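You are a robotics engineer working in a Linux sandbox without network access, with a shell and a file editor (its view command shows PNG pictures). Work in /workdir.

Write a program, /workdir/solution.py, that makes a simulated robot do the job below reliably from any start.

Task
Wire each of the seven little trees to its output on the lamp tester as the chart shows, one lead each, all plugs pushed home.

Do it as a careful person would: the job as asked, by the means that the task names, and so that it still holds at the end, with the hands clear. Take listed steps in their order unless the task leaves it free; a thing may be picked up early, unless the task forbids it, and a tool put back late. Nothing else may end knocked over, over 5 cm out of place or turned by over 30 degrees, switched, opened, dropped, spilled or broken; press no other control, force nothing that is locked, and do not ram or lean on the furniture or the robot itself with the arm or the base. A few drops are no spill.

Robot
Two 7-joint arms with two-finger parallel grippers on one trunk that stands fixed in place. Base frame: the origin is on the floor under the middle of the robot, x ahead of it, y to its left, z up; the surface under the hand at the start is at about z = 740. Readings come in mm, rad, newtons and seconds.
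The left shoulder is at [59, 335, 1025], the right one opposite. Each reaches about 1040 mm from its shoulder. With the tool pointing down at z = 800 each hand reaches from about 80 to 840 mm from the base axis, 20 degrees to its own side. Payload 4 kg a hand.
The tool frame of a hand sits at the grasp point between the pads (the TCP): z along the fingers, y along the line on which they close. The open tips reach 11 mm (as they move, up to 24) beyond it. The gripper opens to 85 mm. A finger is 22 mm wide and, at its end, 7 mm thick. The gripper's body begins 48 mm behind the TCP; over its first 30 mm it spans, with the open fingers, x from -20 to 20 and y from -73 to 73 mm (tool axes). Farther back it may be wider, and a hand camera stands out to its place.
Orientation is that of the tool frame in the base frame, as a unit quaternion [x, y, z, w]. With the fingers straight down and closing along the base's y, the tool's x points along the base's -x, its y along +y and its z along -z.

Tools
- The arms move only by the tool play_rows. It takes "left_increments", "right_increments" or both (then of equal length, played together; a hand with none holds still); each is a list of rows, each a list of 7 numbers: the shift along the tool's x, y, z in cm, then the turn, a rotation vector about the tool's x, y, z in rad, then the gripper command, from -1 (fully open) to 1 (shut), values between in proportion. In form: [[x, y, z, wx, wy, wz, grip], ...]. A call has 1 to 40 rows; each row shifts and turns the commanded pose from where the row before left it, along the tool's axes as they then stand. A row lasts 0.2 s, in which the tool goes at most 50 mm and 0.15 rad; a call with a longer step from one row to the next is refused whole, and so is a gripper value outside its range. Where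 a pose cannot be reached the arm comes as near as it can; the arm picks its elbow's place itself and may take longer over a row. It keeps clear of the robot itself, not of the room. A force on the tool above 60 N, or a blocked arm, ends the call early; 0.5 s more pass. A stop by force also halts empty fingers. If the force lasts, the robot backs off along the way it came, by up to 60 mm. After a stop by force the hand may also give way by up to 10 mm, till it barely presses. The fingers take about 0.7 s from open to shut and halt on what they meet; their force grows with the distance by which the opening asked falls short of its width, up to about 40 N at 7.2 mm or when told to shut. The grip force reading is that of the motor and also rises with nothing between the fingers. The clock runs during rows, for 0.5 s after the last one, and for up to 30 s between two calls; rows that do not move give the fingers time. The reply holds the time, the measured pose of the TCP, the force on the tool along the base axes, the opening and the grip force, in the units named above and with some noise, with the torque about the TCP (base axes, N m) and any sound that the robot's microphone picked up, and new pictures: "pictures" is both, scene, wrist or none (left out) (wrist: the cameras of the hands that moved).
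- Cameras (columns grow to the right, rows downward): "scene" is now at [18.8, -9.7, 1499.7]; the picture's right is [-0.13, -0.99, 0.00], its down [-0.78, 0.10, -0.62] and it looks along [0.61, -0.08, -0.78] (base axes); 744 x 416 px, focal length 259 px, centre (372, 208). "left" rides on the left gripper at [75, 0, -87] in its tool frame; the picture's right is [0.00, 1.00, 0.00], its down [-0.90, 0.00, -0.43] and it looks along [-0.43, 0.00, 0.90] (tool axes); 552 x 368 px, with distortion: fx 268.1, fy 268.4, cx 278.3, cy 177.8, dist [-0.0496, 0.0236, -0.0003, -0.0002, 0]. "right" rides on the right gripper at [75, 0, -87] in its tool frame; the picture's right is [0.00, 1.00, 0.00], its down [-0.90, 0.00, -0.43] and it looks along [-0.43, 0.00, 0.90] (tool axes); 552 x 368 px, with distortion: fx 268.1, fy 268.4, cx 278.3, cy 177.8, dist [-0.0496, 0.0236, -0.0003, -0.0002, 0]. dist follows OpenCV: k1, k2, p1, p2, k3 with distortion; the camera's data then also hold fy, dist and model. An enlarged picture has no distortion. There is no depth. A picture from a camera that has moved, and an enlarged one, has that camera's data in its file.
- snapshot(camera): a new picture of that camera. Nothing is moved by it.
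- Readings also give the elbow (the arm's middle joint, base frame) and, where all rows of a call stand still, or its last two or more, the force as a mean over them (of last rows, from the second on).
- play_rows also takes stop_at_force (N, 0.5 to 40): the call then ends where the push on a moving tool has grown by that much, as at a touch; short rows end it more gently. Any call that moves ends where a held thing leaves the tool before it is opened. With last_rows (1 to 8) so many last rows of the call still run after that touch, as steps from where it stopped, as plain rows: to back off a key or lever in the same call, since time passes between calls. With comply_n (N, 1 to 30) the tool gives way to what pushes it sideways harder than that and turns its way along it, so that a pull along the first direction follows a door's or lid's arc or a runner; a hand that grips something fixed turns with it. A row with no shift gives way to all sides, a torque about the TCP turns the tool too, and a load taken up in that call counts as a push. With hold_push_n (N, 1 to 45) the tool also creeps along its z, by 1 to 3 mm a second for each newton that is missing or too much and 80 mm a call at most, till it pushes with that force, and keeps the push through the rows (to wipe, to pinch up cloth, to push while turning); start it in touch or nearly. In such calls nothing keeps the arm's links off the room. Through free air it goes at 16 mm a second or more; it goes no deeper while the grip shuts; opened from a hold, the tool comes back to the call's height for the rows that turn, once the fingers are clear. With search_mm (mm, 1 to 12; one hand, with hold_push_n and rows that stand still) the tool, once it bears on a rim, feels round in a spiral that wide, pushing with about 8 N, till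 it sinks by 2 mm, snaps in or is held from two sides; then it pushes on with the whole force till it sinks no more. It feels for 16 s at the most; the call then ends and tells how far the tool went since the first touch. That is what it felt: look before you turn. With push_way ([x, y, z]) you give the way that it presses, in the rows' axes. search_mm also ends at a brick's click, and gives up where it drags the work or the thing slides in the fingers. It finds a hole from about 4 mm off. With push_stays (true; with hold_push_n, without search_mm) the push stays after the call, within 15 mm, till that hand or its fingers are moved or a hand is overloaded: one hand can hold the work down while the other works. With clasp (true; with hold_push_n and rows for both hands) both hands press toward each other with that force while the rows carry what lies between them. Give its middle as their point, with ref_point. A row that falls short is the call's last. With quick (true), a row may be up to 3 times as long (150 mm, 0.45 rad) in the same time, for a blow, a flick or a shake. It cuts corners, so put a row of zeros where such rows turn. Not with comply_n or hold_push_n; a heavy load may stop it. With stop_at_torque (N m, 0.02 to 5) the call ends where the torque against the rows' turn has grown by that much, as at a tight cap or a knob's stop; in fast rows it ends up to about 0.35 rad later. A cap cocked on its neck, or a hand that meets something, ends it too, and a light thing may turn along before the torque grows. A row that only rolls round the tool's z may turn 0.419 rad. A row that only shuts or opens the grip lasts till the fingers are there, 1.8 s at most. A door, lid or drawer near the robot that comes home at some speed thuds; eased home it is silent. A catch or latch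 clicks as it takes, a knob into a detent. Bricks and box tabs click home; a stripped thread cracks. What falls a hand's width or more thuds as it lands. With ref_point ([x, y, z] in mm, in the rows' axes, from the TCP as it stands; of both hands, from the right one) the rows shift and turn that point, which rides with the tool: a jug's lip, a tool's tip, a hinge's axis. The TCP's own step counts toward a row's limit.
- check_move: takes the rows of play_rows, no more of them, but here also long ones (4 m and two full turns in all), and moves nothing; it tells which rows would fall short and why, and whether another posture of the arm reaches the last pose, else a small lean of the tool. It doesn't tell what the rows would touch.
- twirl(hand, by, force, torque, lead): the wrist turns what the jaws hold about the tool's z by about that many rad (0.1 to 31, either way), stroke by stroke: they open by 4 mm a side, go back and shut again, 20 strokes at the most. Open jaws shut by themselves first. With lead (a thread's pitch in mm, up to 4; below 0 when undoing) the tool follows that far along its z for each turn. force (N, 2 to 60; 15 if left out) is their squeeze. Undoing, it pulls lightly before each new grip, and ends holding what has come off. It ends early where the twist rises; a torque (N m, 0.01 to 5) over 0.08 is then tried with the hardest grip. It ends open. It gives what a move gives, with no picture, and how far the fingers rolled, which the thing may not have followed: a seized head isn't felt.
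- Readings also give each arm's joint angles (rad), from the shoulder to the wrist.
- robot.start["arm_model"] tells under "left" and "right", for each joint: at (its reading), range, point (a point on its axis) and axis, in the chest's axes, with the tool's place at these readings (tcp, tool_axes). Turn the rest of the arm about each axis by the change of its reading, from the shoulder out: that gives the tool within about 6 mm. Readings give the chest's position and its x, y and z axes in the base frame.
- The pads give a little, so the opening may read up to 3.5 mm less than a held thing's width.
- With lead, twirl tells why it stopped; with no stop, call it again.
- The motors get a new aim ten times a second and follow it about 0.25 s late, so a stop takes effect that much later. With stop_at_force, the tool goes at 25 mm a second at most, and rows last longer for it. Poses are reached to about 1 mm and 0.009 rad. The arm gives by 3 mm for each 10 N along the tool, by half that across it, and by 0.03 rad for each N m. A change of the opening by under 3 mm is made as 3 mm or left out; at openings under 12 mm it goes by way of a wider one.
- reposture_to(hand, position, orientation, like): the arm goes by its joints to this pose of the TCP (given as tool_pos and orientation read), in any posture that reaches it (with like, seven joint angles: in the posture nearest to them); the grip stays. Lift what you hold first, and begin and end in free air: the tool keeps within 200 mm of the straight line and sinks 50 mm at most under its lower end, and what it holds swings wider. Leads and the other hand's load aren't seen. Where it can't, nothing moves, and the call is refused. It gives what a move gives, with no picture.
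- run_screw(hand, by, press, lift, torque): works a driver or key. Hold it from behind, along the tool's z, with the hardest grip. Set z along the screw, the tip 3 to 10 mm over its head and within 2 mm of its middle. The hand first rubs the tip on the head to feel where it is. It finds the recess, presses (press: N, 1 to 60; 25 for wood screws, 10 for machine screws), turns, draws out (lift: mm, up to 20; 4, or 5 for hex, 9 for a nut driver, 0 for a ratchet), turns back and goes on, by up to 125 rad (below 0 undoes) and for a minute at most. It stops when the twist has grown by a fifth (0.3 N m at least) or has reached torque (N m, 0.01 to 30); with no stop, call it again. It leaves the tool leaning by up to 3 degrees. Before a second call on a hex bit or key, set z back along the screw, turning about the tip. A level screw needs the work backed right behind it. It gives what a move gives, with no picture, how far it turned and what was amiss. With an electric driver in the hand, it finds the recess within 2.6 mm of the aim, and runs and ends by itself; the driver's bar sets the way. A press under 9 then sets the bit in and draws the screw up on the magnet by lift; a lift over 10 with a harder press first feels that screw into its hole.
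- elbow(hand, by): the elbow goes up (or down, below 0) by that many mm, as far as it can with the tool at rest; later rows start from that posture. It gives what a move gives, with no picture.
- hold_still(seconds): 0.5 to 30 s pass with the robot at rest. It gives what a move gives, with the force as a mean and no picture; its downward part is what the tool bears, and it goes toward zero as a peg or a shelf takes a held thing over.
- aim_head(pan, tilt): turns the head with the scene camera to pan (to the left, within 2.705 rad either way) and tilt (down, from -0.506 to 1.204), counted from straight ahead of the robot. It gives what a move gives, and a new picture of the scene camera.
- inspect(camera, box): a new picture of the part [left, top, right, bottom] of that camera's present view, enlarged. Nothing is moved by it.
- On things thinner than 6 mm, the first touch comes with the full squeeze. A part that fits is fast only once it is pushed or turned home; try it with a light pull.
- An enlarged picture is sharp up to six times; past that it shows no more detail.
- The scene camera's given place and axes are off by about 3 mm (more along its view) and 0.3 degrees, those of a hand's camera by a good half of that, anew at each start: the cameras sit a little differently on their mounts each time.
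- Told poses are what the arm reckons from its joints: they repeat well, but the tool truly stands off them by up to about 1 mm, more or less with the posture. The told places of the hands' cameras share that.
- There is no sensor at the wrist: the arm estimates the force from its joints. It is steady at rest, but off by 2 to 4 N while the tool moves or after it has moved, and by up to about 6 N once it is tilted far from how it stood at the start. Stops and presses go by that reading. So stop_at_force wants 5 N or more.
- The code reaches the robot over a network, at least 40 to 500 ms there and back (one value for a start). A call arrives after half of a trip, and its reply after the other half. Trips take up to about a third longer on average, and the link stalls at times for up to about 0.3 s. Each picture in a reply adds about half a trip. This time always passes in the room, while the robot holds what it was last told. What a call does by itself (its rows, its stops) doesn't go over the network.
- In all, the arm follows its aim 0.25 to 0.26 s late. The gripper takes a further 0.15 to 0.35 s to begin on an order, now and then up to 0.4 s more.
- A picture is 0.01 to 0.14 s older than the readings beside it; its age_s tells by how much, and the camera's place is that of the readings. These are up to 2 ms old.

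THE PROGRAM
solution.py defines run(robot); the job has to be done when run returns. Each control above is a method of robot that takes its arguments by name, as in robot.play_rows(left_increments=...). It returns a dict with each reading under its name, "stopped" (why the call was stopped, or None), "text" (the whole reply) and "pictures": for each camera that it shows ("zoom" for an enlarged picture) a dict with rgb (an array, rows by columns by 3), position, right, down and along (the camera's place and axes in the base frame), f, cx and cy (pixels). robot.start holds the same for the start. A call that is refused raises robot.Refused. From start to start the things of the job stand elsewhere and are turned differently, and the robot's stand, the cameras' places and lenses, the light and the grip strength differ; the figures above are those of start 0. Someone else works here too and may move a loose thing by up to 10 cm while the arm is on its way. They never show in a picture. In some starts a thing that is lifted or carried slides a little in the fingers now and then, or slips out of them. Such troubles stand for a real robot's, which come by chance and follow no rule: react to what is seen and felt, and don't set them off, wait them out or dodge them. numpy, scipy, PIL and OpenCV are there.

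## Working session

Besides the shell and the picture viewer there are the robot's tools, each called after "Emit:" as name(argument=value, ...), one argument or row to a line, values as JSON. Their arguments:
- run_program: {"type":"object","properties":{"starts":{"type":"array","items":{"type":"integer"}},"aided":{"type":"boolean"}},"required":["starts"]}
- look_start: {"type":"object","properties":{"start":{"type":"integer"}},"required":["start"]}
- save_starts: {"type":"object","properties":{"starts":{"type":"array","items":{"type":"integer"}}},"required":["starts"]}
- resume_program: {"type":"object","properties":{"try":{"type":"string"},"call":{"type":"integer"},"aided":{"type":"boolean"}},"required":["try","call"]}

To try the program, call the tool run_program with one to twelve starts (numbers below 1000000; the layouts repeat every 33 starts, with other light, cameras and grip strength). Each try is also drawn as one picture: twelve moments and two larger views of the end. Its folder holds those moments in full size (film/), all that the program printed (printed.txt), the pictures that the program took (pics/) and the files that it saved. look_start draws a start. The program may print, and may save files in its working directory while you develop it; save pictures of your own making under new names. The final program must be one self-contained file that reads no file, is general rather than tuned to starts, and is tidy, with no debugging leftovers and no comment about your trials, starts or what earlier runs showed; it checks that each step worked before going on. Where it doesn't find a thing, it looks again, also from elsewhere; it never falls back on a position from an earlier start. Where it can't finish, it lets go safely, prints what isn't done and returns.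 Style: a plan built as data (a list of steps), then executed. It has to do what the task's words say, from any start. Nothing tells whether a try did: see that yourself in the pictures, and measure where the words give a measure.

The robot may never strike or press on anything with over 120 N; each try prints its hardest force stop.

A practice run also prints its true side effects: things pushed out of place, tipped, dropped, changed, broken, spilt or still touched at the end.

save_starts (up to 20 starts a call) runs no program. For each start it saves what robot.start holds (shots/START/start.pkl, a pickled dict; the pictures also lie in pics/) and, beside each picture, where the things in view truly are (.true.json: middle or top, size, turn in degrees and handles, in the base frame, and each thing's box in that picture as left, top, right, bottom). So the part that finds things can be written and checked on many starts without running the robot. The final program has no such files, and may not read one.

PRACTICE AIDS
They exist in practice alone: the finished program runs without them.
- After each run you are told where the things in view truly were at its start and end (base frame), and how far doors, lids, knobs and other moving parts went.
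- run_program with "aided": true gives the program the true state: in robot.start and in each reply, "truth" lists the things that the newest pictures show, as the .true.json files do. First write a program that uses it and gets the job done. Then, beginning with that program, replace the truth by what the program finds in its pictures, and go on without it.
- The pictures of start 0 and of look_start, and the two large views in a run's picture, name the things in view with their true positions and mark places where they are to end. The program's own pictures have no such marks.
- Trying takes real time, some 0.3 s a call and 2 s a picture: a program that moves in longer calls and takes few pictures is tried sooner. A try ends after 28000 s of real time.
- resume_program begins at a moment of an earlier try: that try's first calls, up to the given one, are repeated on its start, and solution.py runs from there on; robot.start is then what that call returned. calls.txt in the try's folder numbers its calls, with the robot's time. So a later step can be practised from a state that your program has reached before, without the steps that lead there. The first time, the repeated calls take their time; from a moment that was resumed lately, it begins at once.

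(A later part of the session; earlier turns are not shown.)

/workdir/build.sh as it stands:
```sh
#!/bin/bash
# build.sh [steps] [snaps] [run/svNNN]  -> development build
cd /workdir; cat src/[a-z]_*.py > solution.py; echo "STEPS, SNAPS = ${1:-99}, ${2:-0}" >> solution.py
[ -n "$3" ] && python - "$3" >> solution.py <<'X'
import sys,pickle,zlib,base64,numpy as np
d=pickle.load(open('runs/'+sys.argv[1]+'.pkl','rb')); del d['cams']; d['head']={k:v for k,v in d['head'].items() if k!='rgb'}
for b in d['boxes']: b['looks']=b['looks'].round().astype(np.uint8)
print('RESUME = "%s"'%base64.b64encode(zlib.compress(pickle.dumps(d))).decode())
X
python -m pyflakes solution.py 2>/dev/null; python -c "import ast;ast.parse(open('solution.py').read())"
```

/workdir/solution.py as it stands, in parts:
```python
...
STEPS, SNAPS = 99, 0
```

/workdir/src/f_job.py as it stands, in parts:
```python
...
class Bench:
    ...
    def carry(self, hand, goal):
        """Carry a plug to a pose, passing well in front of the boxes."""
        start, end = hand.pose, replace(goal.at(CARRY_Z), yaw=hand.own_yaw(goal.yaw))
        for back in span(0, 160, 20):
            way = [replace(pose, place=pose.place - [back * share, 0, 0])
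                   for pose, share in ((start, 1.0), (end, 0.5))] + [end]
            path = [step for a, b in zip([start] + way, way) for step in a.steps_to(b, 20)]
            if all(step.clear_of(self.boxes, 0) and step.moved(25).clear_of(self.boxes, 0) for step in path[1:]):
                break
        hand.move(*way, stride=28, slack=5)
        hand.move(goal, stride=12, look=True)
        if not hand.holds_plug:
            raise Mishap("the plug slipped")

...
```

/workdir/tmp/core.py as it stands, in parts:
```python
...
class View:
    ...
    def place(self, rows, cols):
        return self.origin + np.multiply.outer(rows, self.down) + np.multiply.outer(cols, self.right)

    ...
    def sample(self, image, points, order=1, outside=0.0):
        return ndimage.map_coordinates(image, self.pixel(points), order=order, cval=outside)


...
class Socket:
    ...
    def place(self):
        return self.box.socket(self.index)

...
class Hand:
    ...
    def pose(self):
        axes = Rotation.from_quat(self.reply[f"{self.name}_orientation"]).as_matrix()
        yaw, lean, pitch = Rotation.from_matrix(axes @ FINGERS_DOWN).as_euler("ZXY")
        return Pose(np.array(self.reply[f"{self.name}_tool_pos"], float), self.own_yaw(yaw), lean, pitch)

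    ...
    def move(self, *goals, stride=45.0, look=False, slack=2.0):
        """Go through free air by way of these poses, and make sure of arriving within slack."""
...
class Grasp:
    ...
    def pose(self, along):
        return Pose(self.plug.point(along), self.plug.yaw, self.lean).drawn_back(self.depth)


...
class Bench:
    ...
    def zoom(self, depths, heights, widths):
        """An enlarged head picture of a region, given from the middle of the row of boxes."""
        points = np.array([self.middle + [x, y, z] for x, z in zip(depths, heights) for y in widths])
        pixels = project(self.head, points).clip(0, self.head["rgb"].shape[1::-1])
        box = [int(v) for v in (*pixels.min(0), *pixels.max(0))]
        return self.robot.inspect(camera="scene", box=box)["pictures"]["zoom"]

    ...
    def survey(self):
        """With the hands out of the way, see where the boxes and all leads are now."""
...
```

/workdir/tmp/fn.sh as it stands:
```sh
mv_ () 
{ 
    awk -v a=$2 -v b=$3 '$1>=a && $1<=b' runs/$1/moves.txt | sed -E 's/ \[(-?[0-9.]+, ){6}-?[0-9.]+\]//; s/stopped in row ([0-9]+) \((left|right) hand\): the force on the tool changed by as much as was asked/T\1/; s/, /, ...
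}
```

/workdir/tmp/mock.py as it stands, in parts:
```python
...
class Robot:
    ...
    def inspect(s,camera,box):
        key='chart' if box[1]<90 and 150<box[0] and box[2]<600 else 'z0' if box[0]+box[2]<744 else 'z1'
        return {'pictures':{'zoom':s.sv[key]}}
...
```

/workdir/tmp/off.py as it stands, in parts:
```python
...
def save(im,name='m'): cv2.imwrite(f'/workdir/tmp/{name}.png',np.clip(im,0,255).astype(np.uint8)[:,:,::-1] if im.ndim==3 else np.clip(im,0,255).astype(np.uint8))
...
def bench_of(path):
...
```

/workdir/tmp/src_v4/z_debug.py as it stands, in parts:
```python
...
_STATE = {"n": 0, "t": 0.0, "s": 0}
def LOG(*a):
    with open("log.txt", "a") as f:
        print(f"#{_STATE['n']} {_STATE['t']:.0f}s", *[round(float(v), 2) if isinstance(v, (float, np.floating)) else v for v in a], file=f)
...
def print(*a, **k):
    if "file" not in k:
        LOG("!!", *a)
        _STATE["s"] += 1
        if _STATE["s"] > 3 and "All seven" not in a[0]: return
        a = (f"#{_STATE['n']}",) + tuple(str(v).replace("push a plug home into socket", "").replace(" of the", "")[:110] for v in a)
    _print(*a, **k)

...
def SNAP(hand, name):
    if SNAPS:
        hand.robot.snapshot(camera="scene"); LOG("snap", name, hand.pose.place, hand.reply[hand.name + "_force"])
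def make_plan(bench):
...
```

View /workdir/tmp/m.png

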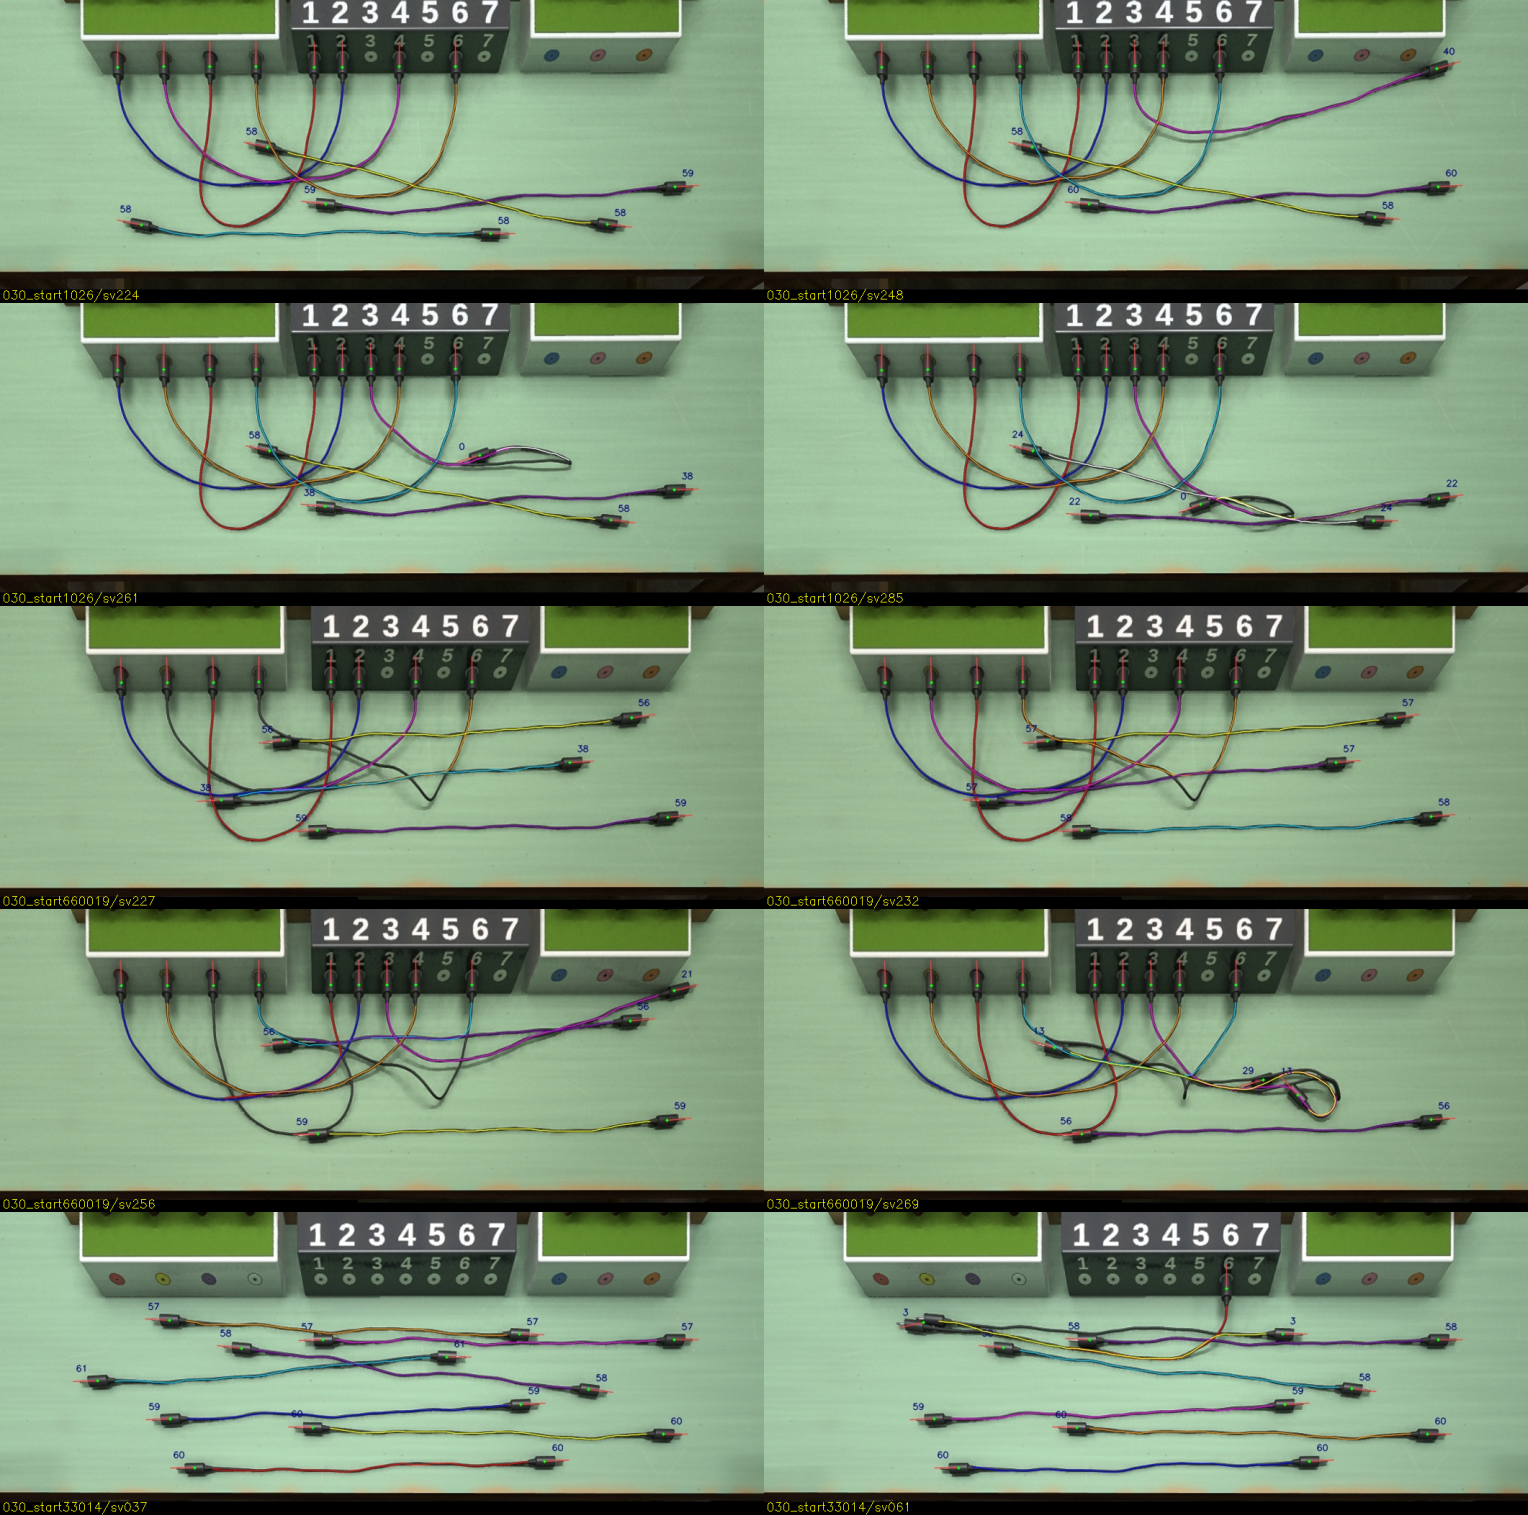

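```bash
cd /workdir/tmp; cat > land.py <<'E'
import sys,re,glob,numpy as np
nums=lambda s:[float(v) for v in re.findall(r'-?\d+\.?\d*(?:e-?\d+)?',s)]
rows=[]
for d in sorted(sum((glob.glob('/workdir/runs/'+a+'*') for a in sys.argv[1:]),[])):
    land=None
    M={int(l.split()[0]):l for l in open(d+'/moves.txt')}
    for l in open(d+'/log.txt'):
        m=re.match(r'#(\d+) (\d+)s (\S+) ?(.*)',l)
        if not m: continue
        n,t,k,r=m.groups()
        if k=='survey': v=nums(r); face=v[1]; ty=v[2]
        if k=='!!': land=None
        if k=='first':
            land=nums(r.split(' to ')[1]); g=nums(r.split('[')[1].split(' to ')[0]); o=int(r.split()[1]); side=1 if 'left' in r else -1; n0=int(n)
        elif k=='second' and land:
            v=nums(r.split('[')[1])
            tops=[nums(M[i].split('[')[1]) for i in range(n0,int(n)) if i in M and nums(M[i].split('[')[1])[2]>1100]
            oy=ty+38*(4-o)
            rows.append((d.split('start')[1],o,side,face,face-g[0],side*(g[1]-oy),face-land[0],side*(land[1]-oy),face-tops[-2][0],face-v[0],side*(v[1]-oy),side*v[3],side*land[1]))
            land=None
rows.sort(key=lambda r:r[6]-r[9])
if __name__=='__main__':
    print('start o side face | from depth,y | plan depth,y | hand depth | got depth,y,yaw | abs y')
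    for r in rows[:6]+rows[6:-24:6]+rows[-24:]: print('%7s %d %2d %d | %4d %4d | %4d %4d | %4d | %4d %4d %.2f | %d'%r)
    A=np.array([r[1:] for r in rows],float); print(len(A))
    names='o side face fd fy pd py hd gd gy yaw ay'.split()
    e=A[:,5]-A[:,8]
    for i,nm in enumerate(names): print(nm,'%.2f'%np.corrcoef(A[:,i],e)[0,1],end='; ')
    print('travel y %.2f'%np.corrcoef(A[:,6]-A[:,4],e)[0,1],'travel x %.2f'%np.corrcoef(A[:,5]-A[:,3],e)[0,1])
E
python land.py 028 030
```

```text
start o side face | from depth,y | plan depth,y | hand depth | got depth,y,yaw | abs y
      1 7 -1 648 |  231   47 |  150  363 |  113 |  220  391 1.81 | 510
      5 4  1 693 |   49  434 |  149  399 |  112 |  173  404 1.64 | 375
      7 6  1 650 |  182  364 |   90  407 |   43 |   95  401 1.40 | 255
     18 4  1 646 |  118  467 |  149  402 |  104 |  149  379 1.42 | 375
    332 5 -1 597 |  142  225 |  149  400 |  105 |  147  400 1.26 | 510
   1026 6  1 652 |  117  387 |  140  390 |   94 |  137  411 1.55 | 285
     11 4  1 653 |   77  322 |  119  397 |   74 |  117  319 1.42 | 315
    675 5 -1 642 |   73  -16 |  161  392 |  120 |  151  367 1.31 | 465
      7 2  1 650 |   39  345 |  150  390 |  105 |  135  365 1.88 | 390
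      5 3 -1 693 |  126  292 |  139  402 |  104 |  124  381 1.42 | 390
 660019 2  1 700 |   67  342 |  159  394 |  119 |  143  408 1.55 | 345
    237 1  1 595 |   89   43 |  160  393 |  112 |  141  328 1.59 | 480
    413 3 -1 696 |  160  192 |  159  399 |  123 |  139  378 1.31 | 390
   1026 4  1 652 |  103  388 |  130  404 |   85 |  108  376 1.36 | 375
   3304 1  1 550 |  192    6 |  160  393 |  108 |  136  358 1.38 | 480
   9912 4  1 543 |  112  399 |  140  402 |   84 |  114  331 1.33 | 375
      1 4  1 648 |   48  418 |  150  393 |  105 |  122  406 1.50 | 360
      7 4 -1 650 |   71  -38 |  140  403 |  101 |  110  310 2.81 | 480
      7 7 -1 650 |  217  149 |  150  319 |  114 |  118  241 0.81 | 510
  33014 2  1 649 |   76  150 |  160  391 |  118 |  126  373 1.38 | 435
     18 3 -1 646 |   87  192 |  119  400 |   76 |   83  377 1.24 | 390
   1026 7 -1 652 |  199  178 |  160  365 |  124 |  120  320 1.40 | 510
  99016 3 -1 639 |  124  299 |  140  398 |   97 |   89  410 1.33 | 435
    675 3 -1 642 |  166  255 |  160  393 |  114 |  108  418 1.48 | 390
      9 1  1 650 |  207  250 |  150  399 |  107 |   96  372 1.29 | 435
   9912 2  1 543 |   67  332 |  150  401 |   92 |   96  404 1.36 | 450
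 660019 6 -1 700 |  135  246 |  129  308 |  104 |   74  415 1.38 | 510
    173 7 -1 696 |  227  183 |  160  359 |  131 |  102  410 1.46 | 495
    237 2  1 595 |   64  325 |  140  401 |   90 |   81  407 1.38 | 450
      5 5 -1 693 |  227  187 |  150  401 |  116 |   88  410 1.40 | 465
  99016 2  1 639 |   43  314 |  140  403 |   93 |   78  402 1.29 | 405
 660019 4  1 700 |  114  418 |  159  395 |  120 |   96  418 1.50 | 270
   3304 6  1 550 |  110  443 |  130  403 |   73 |   66  415 1.33 | 300
   3304 2  1 550 |  176  270 |  150  401 |   97 |   86  402 1.34 | 450
    413 2  1 696 |   76  331 |  139  389 |  104 |   75  397 1.28 | 435
      9 4  1 650 |   88  290 |  150  392 |  102 |   84  406 1.38 | 315
    237 7 -1 595 |  217   45 |  160  368 |  118 |   88  371 1.44 | 510
   1026 1  1 651 |  234  284 |  159  392 |  119 |   82  406 1.29 | 480
    237 3 -1 595 |  157  141 |  150  400 |  100 |   73  412 1.33 | 390
     18 7 -1 646 |  205  227 |  149  368 |  111 |   71  358 1.29 | 510
    237 5 -1 595 |  179  210 |  160  399 |  113 |   75  415 1.38 | 465
  99016 5 -1 639 |  194  300 |  160  397 |  124 |   75  414 1.40 | 510
   3304 4  1 550 |   51  414 |  130  402 |   73 |   37  411 1.22 | 375
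      9 7 -1 650 |  218  197 |  150  317 |  113 |   53  413 1.28 | 510
     10 3 -1 694 |  146  416 |  150  400 |  111 |   47  415 1.33 | 390
   1026 3 -1 652 |  226  166 |  120  401 |   77 |   -2  418 1.28 | 390
 660019 3 -1 700 |  104  259 |  129  391 |   98 |    0  401 1.31 | 480
127
o -0.10; side -0.15; face -0.13; fd 0.13; fy -0.02; pd -0.04; py 0.01; hd -0.06; gd -0.91; gy 0.29; yaw -0.23; ay 0.13; travel y 0.03 travel x -0.14
```

```bash
cd /workdir/tmp; python - <<'E'
import sys; sys.argv=['x','028','030']
from land import *
A=np.array([r[1:] for r in rows],float)
e=A[:,5]-A[:,8]; gy=A[:,9]; py=A[:,6]
for lo,hi in((0,330),(330,360),(360,380),(380,395),(395,405),(405,430)):
    m=(gy>=lo)&(gy<hi); print(lo,hi,m.sum(),'drift %.0f sd %.0f max %.0f'%(e[m].mean(),e[m].std(),e[m].max()),'yaw %.2f sd %.2f'%(A[m,10].mean(),A[m,10].std()),'py %.0f'%py[m].mean())
print('dy',np.percentile(gy-py,[0,5,25,50,75,95,100]))
for f in (550,600,650,700):
    m=abs(A[:,2]-f)<20; print(f,m.sum(),'dy %.0f sd %.0f'%((gy-py)[m].mean(),(gy-py)[m].std()))
tr=A[:,6]-A[:,4]
for lo,hi in((-200,0),(0,50),(50,100),(100,150),(150,200),(200,300),(300,500)):
    m=(tr>=lo)&(tr<hi); print('travel',lo,hi,m.sum(),'dy %.0f sd %.0f'%((gy-py)[m].mean(),(gy-py)[m].std()))
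E
ls ../runs/030_start660019/pics | awk -F_ '$1>=220 && $1<=234' | head; grep -E "^#(227|228|232|233) " ../runs/030_start660019/log.txt | cut -c1-200; sed -n '226,230p' ../runs/030_start660019/calls.txt | cut -c1-150; ls ../runs/030_start660019/pics | wc -l;  ls ../runs/030_start660019/pics | sed -n '150,170p' | tr '\n' ' '
```

```text
0 330 21 drift 22 sd 9 max 40 yaw 1.35 sd 0.37 py 373
330 360 20 drift 31 sd 13 max 78 yaw 1.32 sd 0.08 py 394
360 380 29 drift 26 sd 14 max 72 yaw 1.37 sd 0.11 py 395
380 395 12 drift 14 sd 27 max 39 yaw 1.45 sd 0.13 py 392
395 405 13 drift 34 sd 39 max 130 yaw 1.39 sd 0.11 py 397
405 430 32 drift 51 sd 30 max 123 yaw 1.42 sd 0.10 py 389
dy [-110.94  -77.58  -40.25  -17.75    9.55   27.31  106.9 ]
550 10 dy -21 sd 33
600 14 dy -29 sd 38
650 62 dy -19 sd 35
700 41 dy -12 sd 37
travel -200 0 18 dy -3 sd 22
travel 0 50 16 dy -26 sd 33
travel 50 100 30 dy -19 sd 38
travel 100 150 21 dy -14 sd 38
travel 150 200 15 dy -24 sd 37
travel 200 300 16 dy -21 sd 38
travel 300 500 11 dy -21 sd 37
231_left.json
231_left.png
#227 527s survey 15 ([700.7, -126.5], -0.0) ([700.4, 177.0], 0.2) ([701.3, -381.4], -0.3) rings 0.24
#227 527s first socket 3 of the tester right [ 580.55 -677.9   747.  ] 2.82 -10.0 0 0.0 to [ 570.8 -480.   765. ] -1.71
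#228 532s !! push a plug home into socket 3 of the tester: the plug is not where it was
#232 538s survey 14 ([700.7, -126.5], -0.0) ([700.4, 177.0], 0.2) ([701.3, -381.4], -0.3) rings 0.24
#232 538s first socket 3 of the tester right [ 596.7  -347.95  747.  ] -1.48 -10.0 0 0.0 to [ 570.8 -480.   765. ] -1.71
#233 542s hover [-1.26  1.85] -0.02 False
226 526.8 s inspect
227 526.9 s inspect
228 532.5 s play_rows
229 534.3 s play_rows
230 538.1 s play_rows
278
362_right.png 373_zoom.json 373_zoom.png 374_zoom.json 374_zoom.png 375_right.json 375_right.png 386_zoom.json 386_zoom.png 387_zoom.json 387_zoom.png 388_right.json 388_right.png 397_zoom.json 397_zoom.png 398_zoom.json 398_zoom.png 399_right.json 399_right.png 410_right.json 410_right.png 
```

```bash
cd /workdir/tmp; python - <<'E'
from off import *
import re
nums=lambda s:[float(v) for v in re.findall(r'-?\d+\.?\d*(?:e-?\d+)?',s)]
R=[]
for f in glob.glob('/workdir/runs/0[23][08]_*/moves.txt'):
    if '020' in f: continue
    for l in open(f):
        p=nums(l.split('[')[1].split(']')[0]); j=nums(l.split('[')[3].split(']')[0])
        if p[2]>1260: R.append((p[0],abs(p[1]),j[5],j[6],'out of reach' in l, l.split()[2]=='l'))
R=np.array(R)
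print('j7 by x (rows) and |y|')
ys=[0,200,300,400,440,480,520,560,600]
print('    ',ys)
for x0 in range(360,700,40):
    row=[]
    for a,b in zip(ys,ys[1:]):
        m=(R[:,0]>=x0)&(R[:,0]<x0+40)&(R[:,1]>=a)&(R[:,1]<b)
        row.append('%.1f/%.1f%s'%(R[m,2].max(),R[m,3].max(),'!' if R[m,4].any() else ' ') if m.any() else '   -    ')
    print(x0,' '.join(row))
d=pickle.load(open('/workdir/shots/0/start.pkl','rb'))
print([np.round(j['range'],2).tolist() for j in d['arm_model']['left']['joints']] if 'joints' in d['arm_model']['left'] else d['arm_model']['left'].keys())
E
```

```text
j7 by x (rows) and |y|
     [0, 200, 300, 400, 440, 480, 520, 560, 600]
360    -     2.0/2.6  2.0/2.8     -        -        -        -        -    
400 2.0/2.3     -     2.0/3.0     -     2.0/3.1  2.1/3.1! 2.1/3.1!    -    
440 2.0/2.4  2.0/2.7  2.0/3.1  2.0/3.1  2.0/3.1  2.1/3.1! 2.1/3.1! 2.1/3.1!
480 2.0/2.4  2.0/2.8  2.0/3.0  2.0/3.1  2.0/3.1  2.0/3.1  2.1/3.1! 2.0/3.1!
520 1.8/2.5  2.0/2.9  2.0/3.1  1.8/3.1  1.9/3.1  1.9/3.1  2.0/3.1  2.0/3.1 
560 1.7/2.6  1.8/2.9  1.8/3.1  1.8/3.1  1.8/3.1  1.8/3.1  1.8/3.1  1.9/3.1 
600 1.6/2.6  1.6/2.9  1.7/3.1  1.6/3.0     -        -     1.6/3.1     -    
640 1.5/2.5  1.4/2.9  1.5/3.1     -        -        -        -        -    
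680    -        -     1.4/3.0     -        -        -        -        -    
dict_keys(['at', 'range', 'point', 'axis', 'slides', 'tcp', 'tool_axes'])
```

```bash
cd /workdir; cat tmp/mk.sh; python - <<'E'
import re
s=open('/workdir/src/z_debug.py').read()
s=s.replace('''        hand.robot.snapshot(camera="scene"); LOG("snap", name, hand.pose.place, hand.reply[hand.name + "_force"])''','''        for _ in range(SNAPS if name in ("top", "over") else 1):
            hand.robot.inspect(camera="scene", box=[250, 110, 560, 310] if hand.side < 0 else [184, 110, 494, 310]); LOG("snap", name, _STATE["t"], hand.pose.place, hand.pose.pitch)''')
open('/workdir/src/z_debug.py','w').write(s)
s=open('/workdir/src/f_job.py').read()
s=s.replace('''        hand.move(*way, stride=28, slack=5)
''','''        hand.move(*way, stride=28, slack=5)
        SNAP(hand, "carried")
''')
open('/workdir/src/f_job.py','w').write(s)
E
./build.sh 12 1 030_start1026/sv224
```

```text
#!/bin/bash
# mk.sh < body : experiment program on top of the library
cd /workdir; cat src/[a-y]_*.py > solution.py; cat >> solution.py <<'X'
np.set_printoptions(precision=1, suppress=True, linewidth=170)
def LOG(*a): pass
def SNAP(*a): pass
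def T(h,n,near=None):
    r=h.robot.snapshot(camera=h.name); p=h.pose.place
    t=sorted([t for t in r.get("truth",[]) if t["name"]=="lead plug"],key=lambda t:np.linalg.norm(t["centre"]-p))[:1]
    print(n,p,np.round(h.reply[h.name+"_force"]),h.width,h.reply[h.name+"_grip_force"],[(t["centre"],t.get("tilt")) for t in t],"SNAP"*h.heard_snap,"%.1fs"%h.reply["t"])
X
cat >> solution.py
```

Emit:
resume_program(
  try="runs/030_start1026",
  call=224,
)

```text
start 1026: the program ran to its end; ended at 622 s after 30 calls; force stops 0; side effects: none; picture: runs/031_start1026/film.png
truly, at the start (base frame, mm): test lead middle [423.0, 131.0, 743.0]; lead plug middle [415.0, 375.0, 747.0], turned -178.0 degrees; lead plug middle [434.0, -113.0, 747.0], turned 3.0 degrees; test lead middle [468.0, -165.0, 743.0]; lead plug middle [465.0, 77.0, 747.0], turned 176.0 degrees; lead plug middle [487.0, -408.0, 747.0], turned 2.0 degrees; test lead middle [440.0, 57.0, 743.0]; lead plug middle [458.0, 300.0, 747.0], turned -4.0 degrees; lead plug middle [418.0, -186.0, 747.0], turned 175.0 degrees; test lead middle [483.0, -84.0, 744.0]; lead plug middle [546.0, 152.0, 747.0], turned 166.0 degrees; lead plug middle [438.0, -322.0, 747.0], turned -1.0 degrees; test lead middle [510.0, 40.0, 742.0]; lead plug middle [531.0, 283.0, 747.0], turned 174.0 degrees; lead plug middle [488.0, -203.0, 747.0], turned -5.0 degrees; test lead middle [569.0, -60.0, 743.0]
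truly, at the end (base frame, mm): test lead middle [513.0, 177.0, 753.0]; lead plug middle [637.0, 89.0, 770.0], turned 89.0 degrees; lead plug middle [637.0, 229.0, 770.0], turned 91.0 degrees; test lead middle [469.0, -165.0, 743.0]; lead plug middle [463.0, 78.0, 747.0], turned 174.0 degrees; lead plug middle [485.0, -408.0, 747.0], turned 2.0 degrees; test lead middle [519.0, -137.0, 748.0]; lead plug middle [549.0, -363.0, 747.0], turned 11.0 degrees; lead plug middle [637.0, 12.0, 770.0], turned -102.0 degrees; test lead middle [487.0, -78.0, 742.0]; lead plug middle [543.0, 160.0, 747.0], turned 157.0 degrees; lead plug middle [441.0, -317.0, 747.0], turned 44.0 degrees; test lead middle [526.0, 31.0, 751.0]; lead plug middle [637.0, -101.0, 770.0], turned 84.0 degrees; lead plug middle [637.0, 167.0, 770.0], turned 91.0 degrees; test lead middle [533.0, 199.0, 752.0]
#30 All seven trees are wired.
```

```bash
cd /workdir; cut -c1-200 runs/031_start1026/log.txt; ls runs/031_start1026/pics | tr '\n' ' '; source tmp/fn.sh; mv_ 031_start1026 8 20 100; mv_ 030_start1026 231 237 100; cd tmp; python - <<'E'
import cv2,glob,numpy as np
fs=sorted(glob.glob('/workdir/runs/031_start1026/pics/*zoom.png'))[2:-2]
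ims=[cv2.imread(f) for f in fs]
print([i.shape for i in ims])
while len(ims)%2: ims.append(ims[0]*0)
cv2.imwrite('m.png',np.vstack([np.hstack(ims[r:r+2]) for r in range(0,len(ims),2)]))
E
```

```text
#0 0s plan [6, 4, 2, 1, 3, 5, 7]
#2 0s survey 14 ([651.5, -26.9], 0.2) ([651.5, 258.6], 0.3) ([653.3, -295.2], -0.0) rings 0.24
#2 0s first socket 3 of the tester right [ 426.4 -154.7  747. ] -1.59 -10.0 0 0.0 to [ 532.1 -390.   765. ] -1.68
#3 553s hover [-0.71 -2.48] 0.02 False
#5 556s touch 0.2 False
#10 580s snap top 579.6 [ 478.3 -145.5 1269.6] -0.25
#12 586s snap over 585.5 [ 575.4 -448.9 1268.9] -0.4
#14 590s snap trail 589.8 [ 610.  -220.6 1149.3] -0.25
#16 594s snap carried 594.5 [581.6  12.9 819.1] 0.0
#17 596s rings [0.69 0.  ] [-2.    0.49  0.  ]
#19 603s push True [8.57 0.14] 0.4 lean 0.0 cam 0.75
#24 614s press True [20.1   0.52] [-25.8, -7.1, 7.2]
#30 622s survey 14 ([652.5, -26.9], 0.2) ([651.5, 258.6], 0.3) ([653.3, -295.2], -0.0) rings 0.24
#30 622s !! All seven trees are wired.
266_zoom.json 266_zoom.png 267_zoom.json 267_zoom.png 268_zoom.json 268_zoom.png 269_right.json 269_right.png 277_zoom.json 277_zoom.png 279_zoom.json 279_zoom.png 281_zoom.json 281_zoom.png 283_zoom.json 283_zoom.png 284_right.json 284_right.png 297_zoom.json 297_zoom.png 298_zoom.json 298_zoom.png 8 560.7 r 6 [420.4,-144.7,818.3] [-1.2,1.4,-0.1] 14.0 
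9 579.6 r 33 [478.3,-145.5,1269.6] [-0.1,0.2,-0.3] 14.0 
11 585.5 r 25 [575.4,-448.9,1268.9] [-0.8,1.2,-1.2] 13.6 
13 589.8 r 17 [610.0,-220.6,1149.3] [0.8,-0.5,0.7] 13.6 
15 594.5 r 19 [581.6,12.9,819.1] [0.8,0.2,0.7] 13.6 
17 596.5 r 5 [582.6,12.6,787.3] [0.7,1.1,0.6] 13.6 
18 598.4 r 6 [603.9,13.1,788.5] [-0.2,0.6,1.2] 13.6 
19 603.1 r 10 [631.0,13.3,788.4] [0.8,0.2,-1.3] 13.6 stopped in row 10 (right hand): it sank and bea
20 604.3 r 2 [631.0,13.3,788.4] [0.8,0.1,-1.3] 21.6 
231 578.7 r 33 [480.0,-144.1,1269.4] [-0.3,-0.4,-0.4] 13.6 
232 584.3 r 25 [575.1,-450.1,1270.9] [-1.5,0.7,-1.1] 13.6 
233 588.4 r 17 [608.8,-220.6,1149.9] [-1.2,1.1,1.5] 13.6 
234 592.9 r 19 [581.8,13.9,817.7] [-1.2,-0.4,0.2] 13.6 
235 594.5 r 5 [582.4,12.4,788.6] [0.2,0.8,0.3] 13.6 
236 596.5 r 6 [604.1,12.6,788.2] [0.7,1.7,0.2] 13.6 
237 601.2 r 10 [630.7,13.3,788.7] [-1.3,-0.2,0.3] 13.6 stopped in row 10 (right hand): it sank and b
[(416, 744, 3), (416, 744, 3), (416, 744, 3), (416, 744, 3), (416, 744, 3)]
```

View /workdir/tmp/m.png

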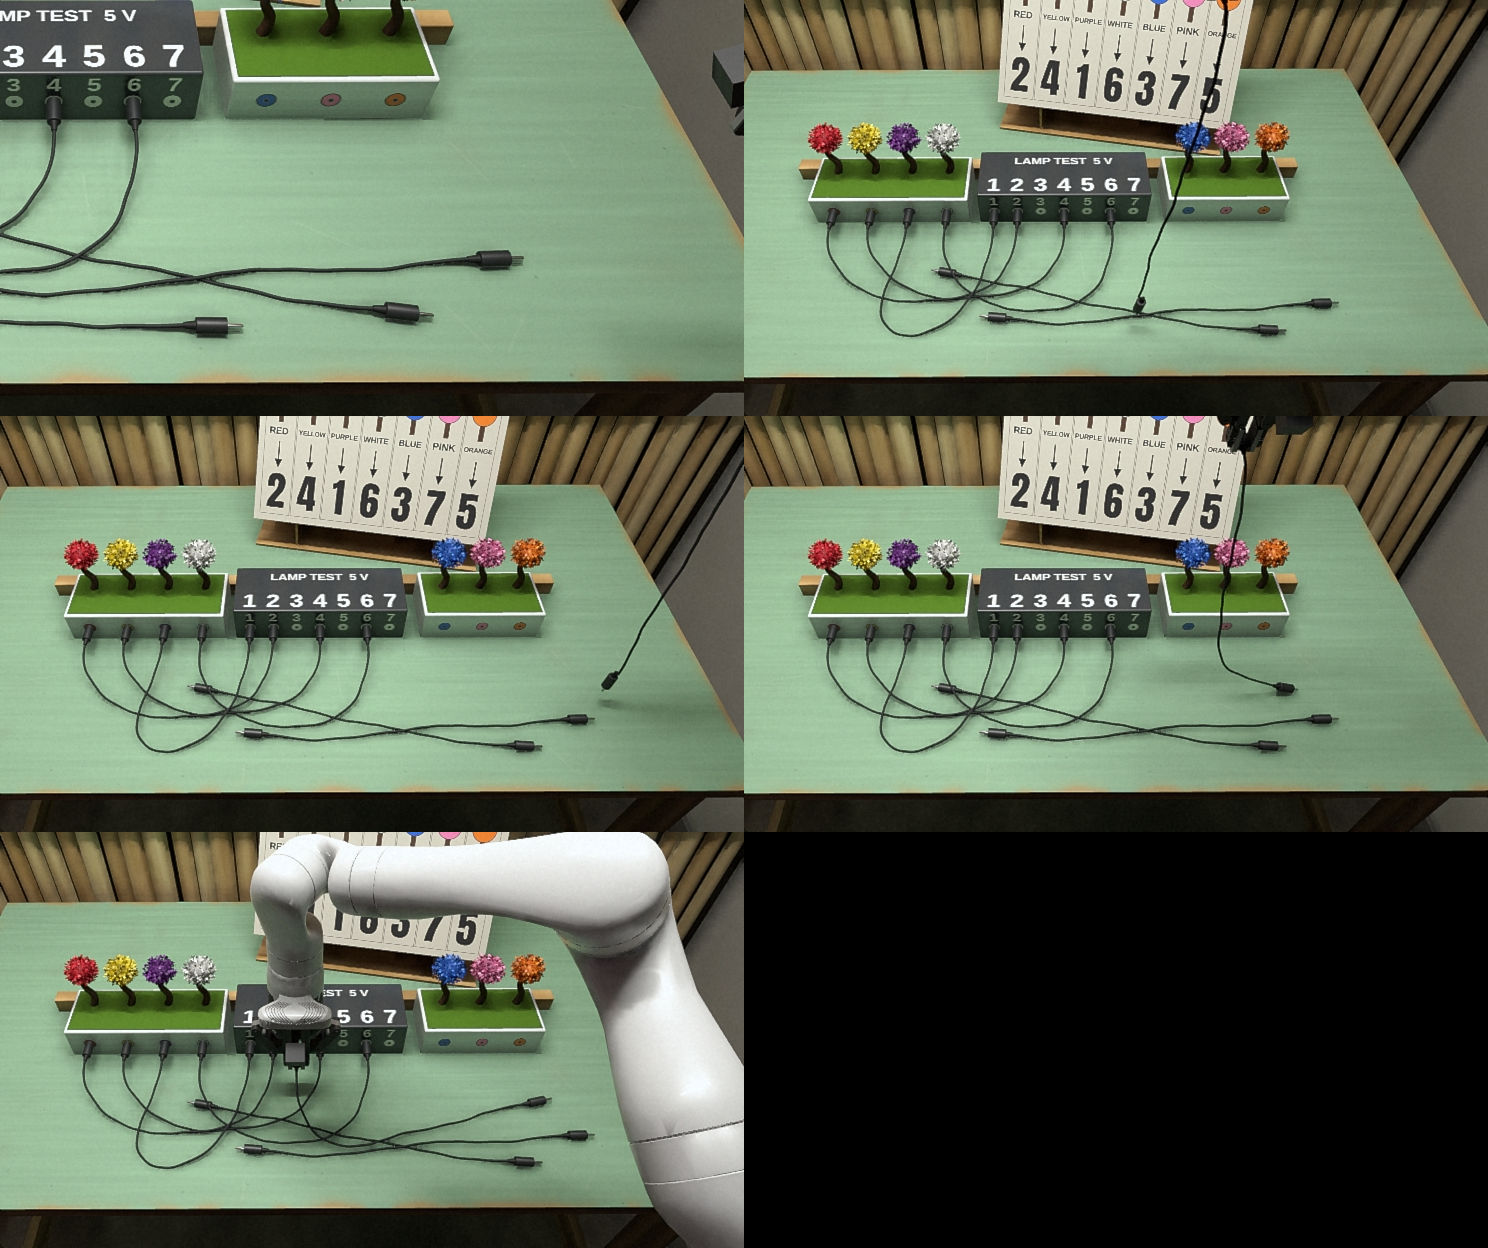

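```bash
cd /workdir/tmp; python - <<'E'
from off import *
out=[]
for f in ('227','395','419'):
    b=bench_of('030_start660019/sv%s.pkl'%f); s=b.survey()
    print(f,[(p.place[:2].round().tolist(),round(p.yaw,1),len(p.cord),round(float(s.view.sample(s.edge_room,p.place[None])[0]))) for p in s.plugs if not p.partner and not p.socket])
    v=s.view
    out.append(np.hstack([cv2.imread('/workdir/runs/030_start660019/sv%s.jpg'%f)[:,500:,::-1],np.dstack([v.cords[:,900:]*255,v.on_table[:,900:]*100,v.grey[:,900:]*100])]))
save(np.vstack(out[:2]))
E
```

```text
227 [([581.0, -678.0], np.float64(2.8), 1, 7)]
395 [([553.0, -165.0], np.float64(1.7), 38, 130), ([586.0, 8.0], np.float64(1.6), 38, 108), ([540.0, -222.0], np.float64(-2.4), 38, 118), ([580.0, -678.0], np.float64(2.8), 1, 7)]
419 [([553.0, -165.0], np.float64(1.7), 38, 130), ([587.0, 8.0], np.float64(1.6), 38, 107), ([541.0, -222.0], np.float64(-2.4), 38, 118), ([544.0, -671.0], np.float64(2.4), 1, 14)]
```

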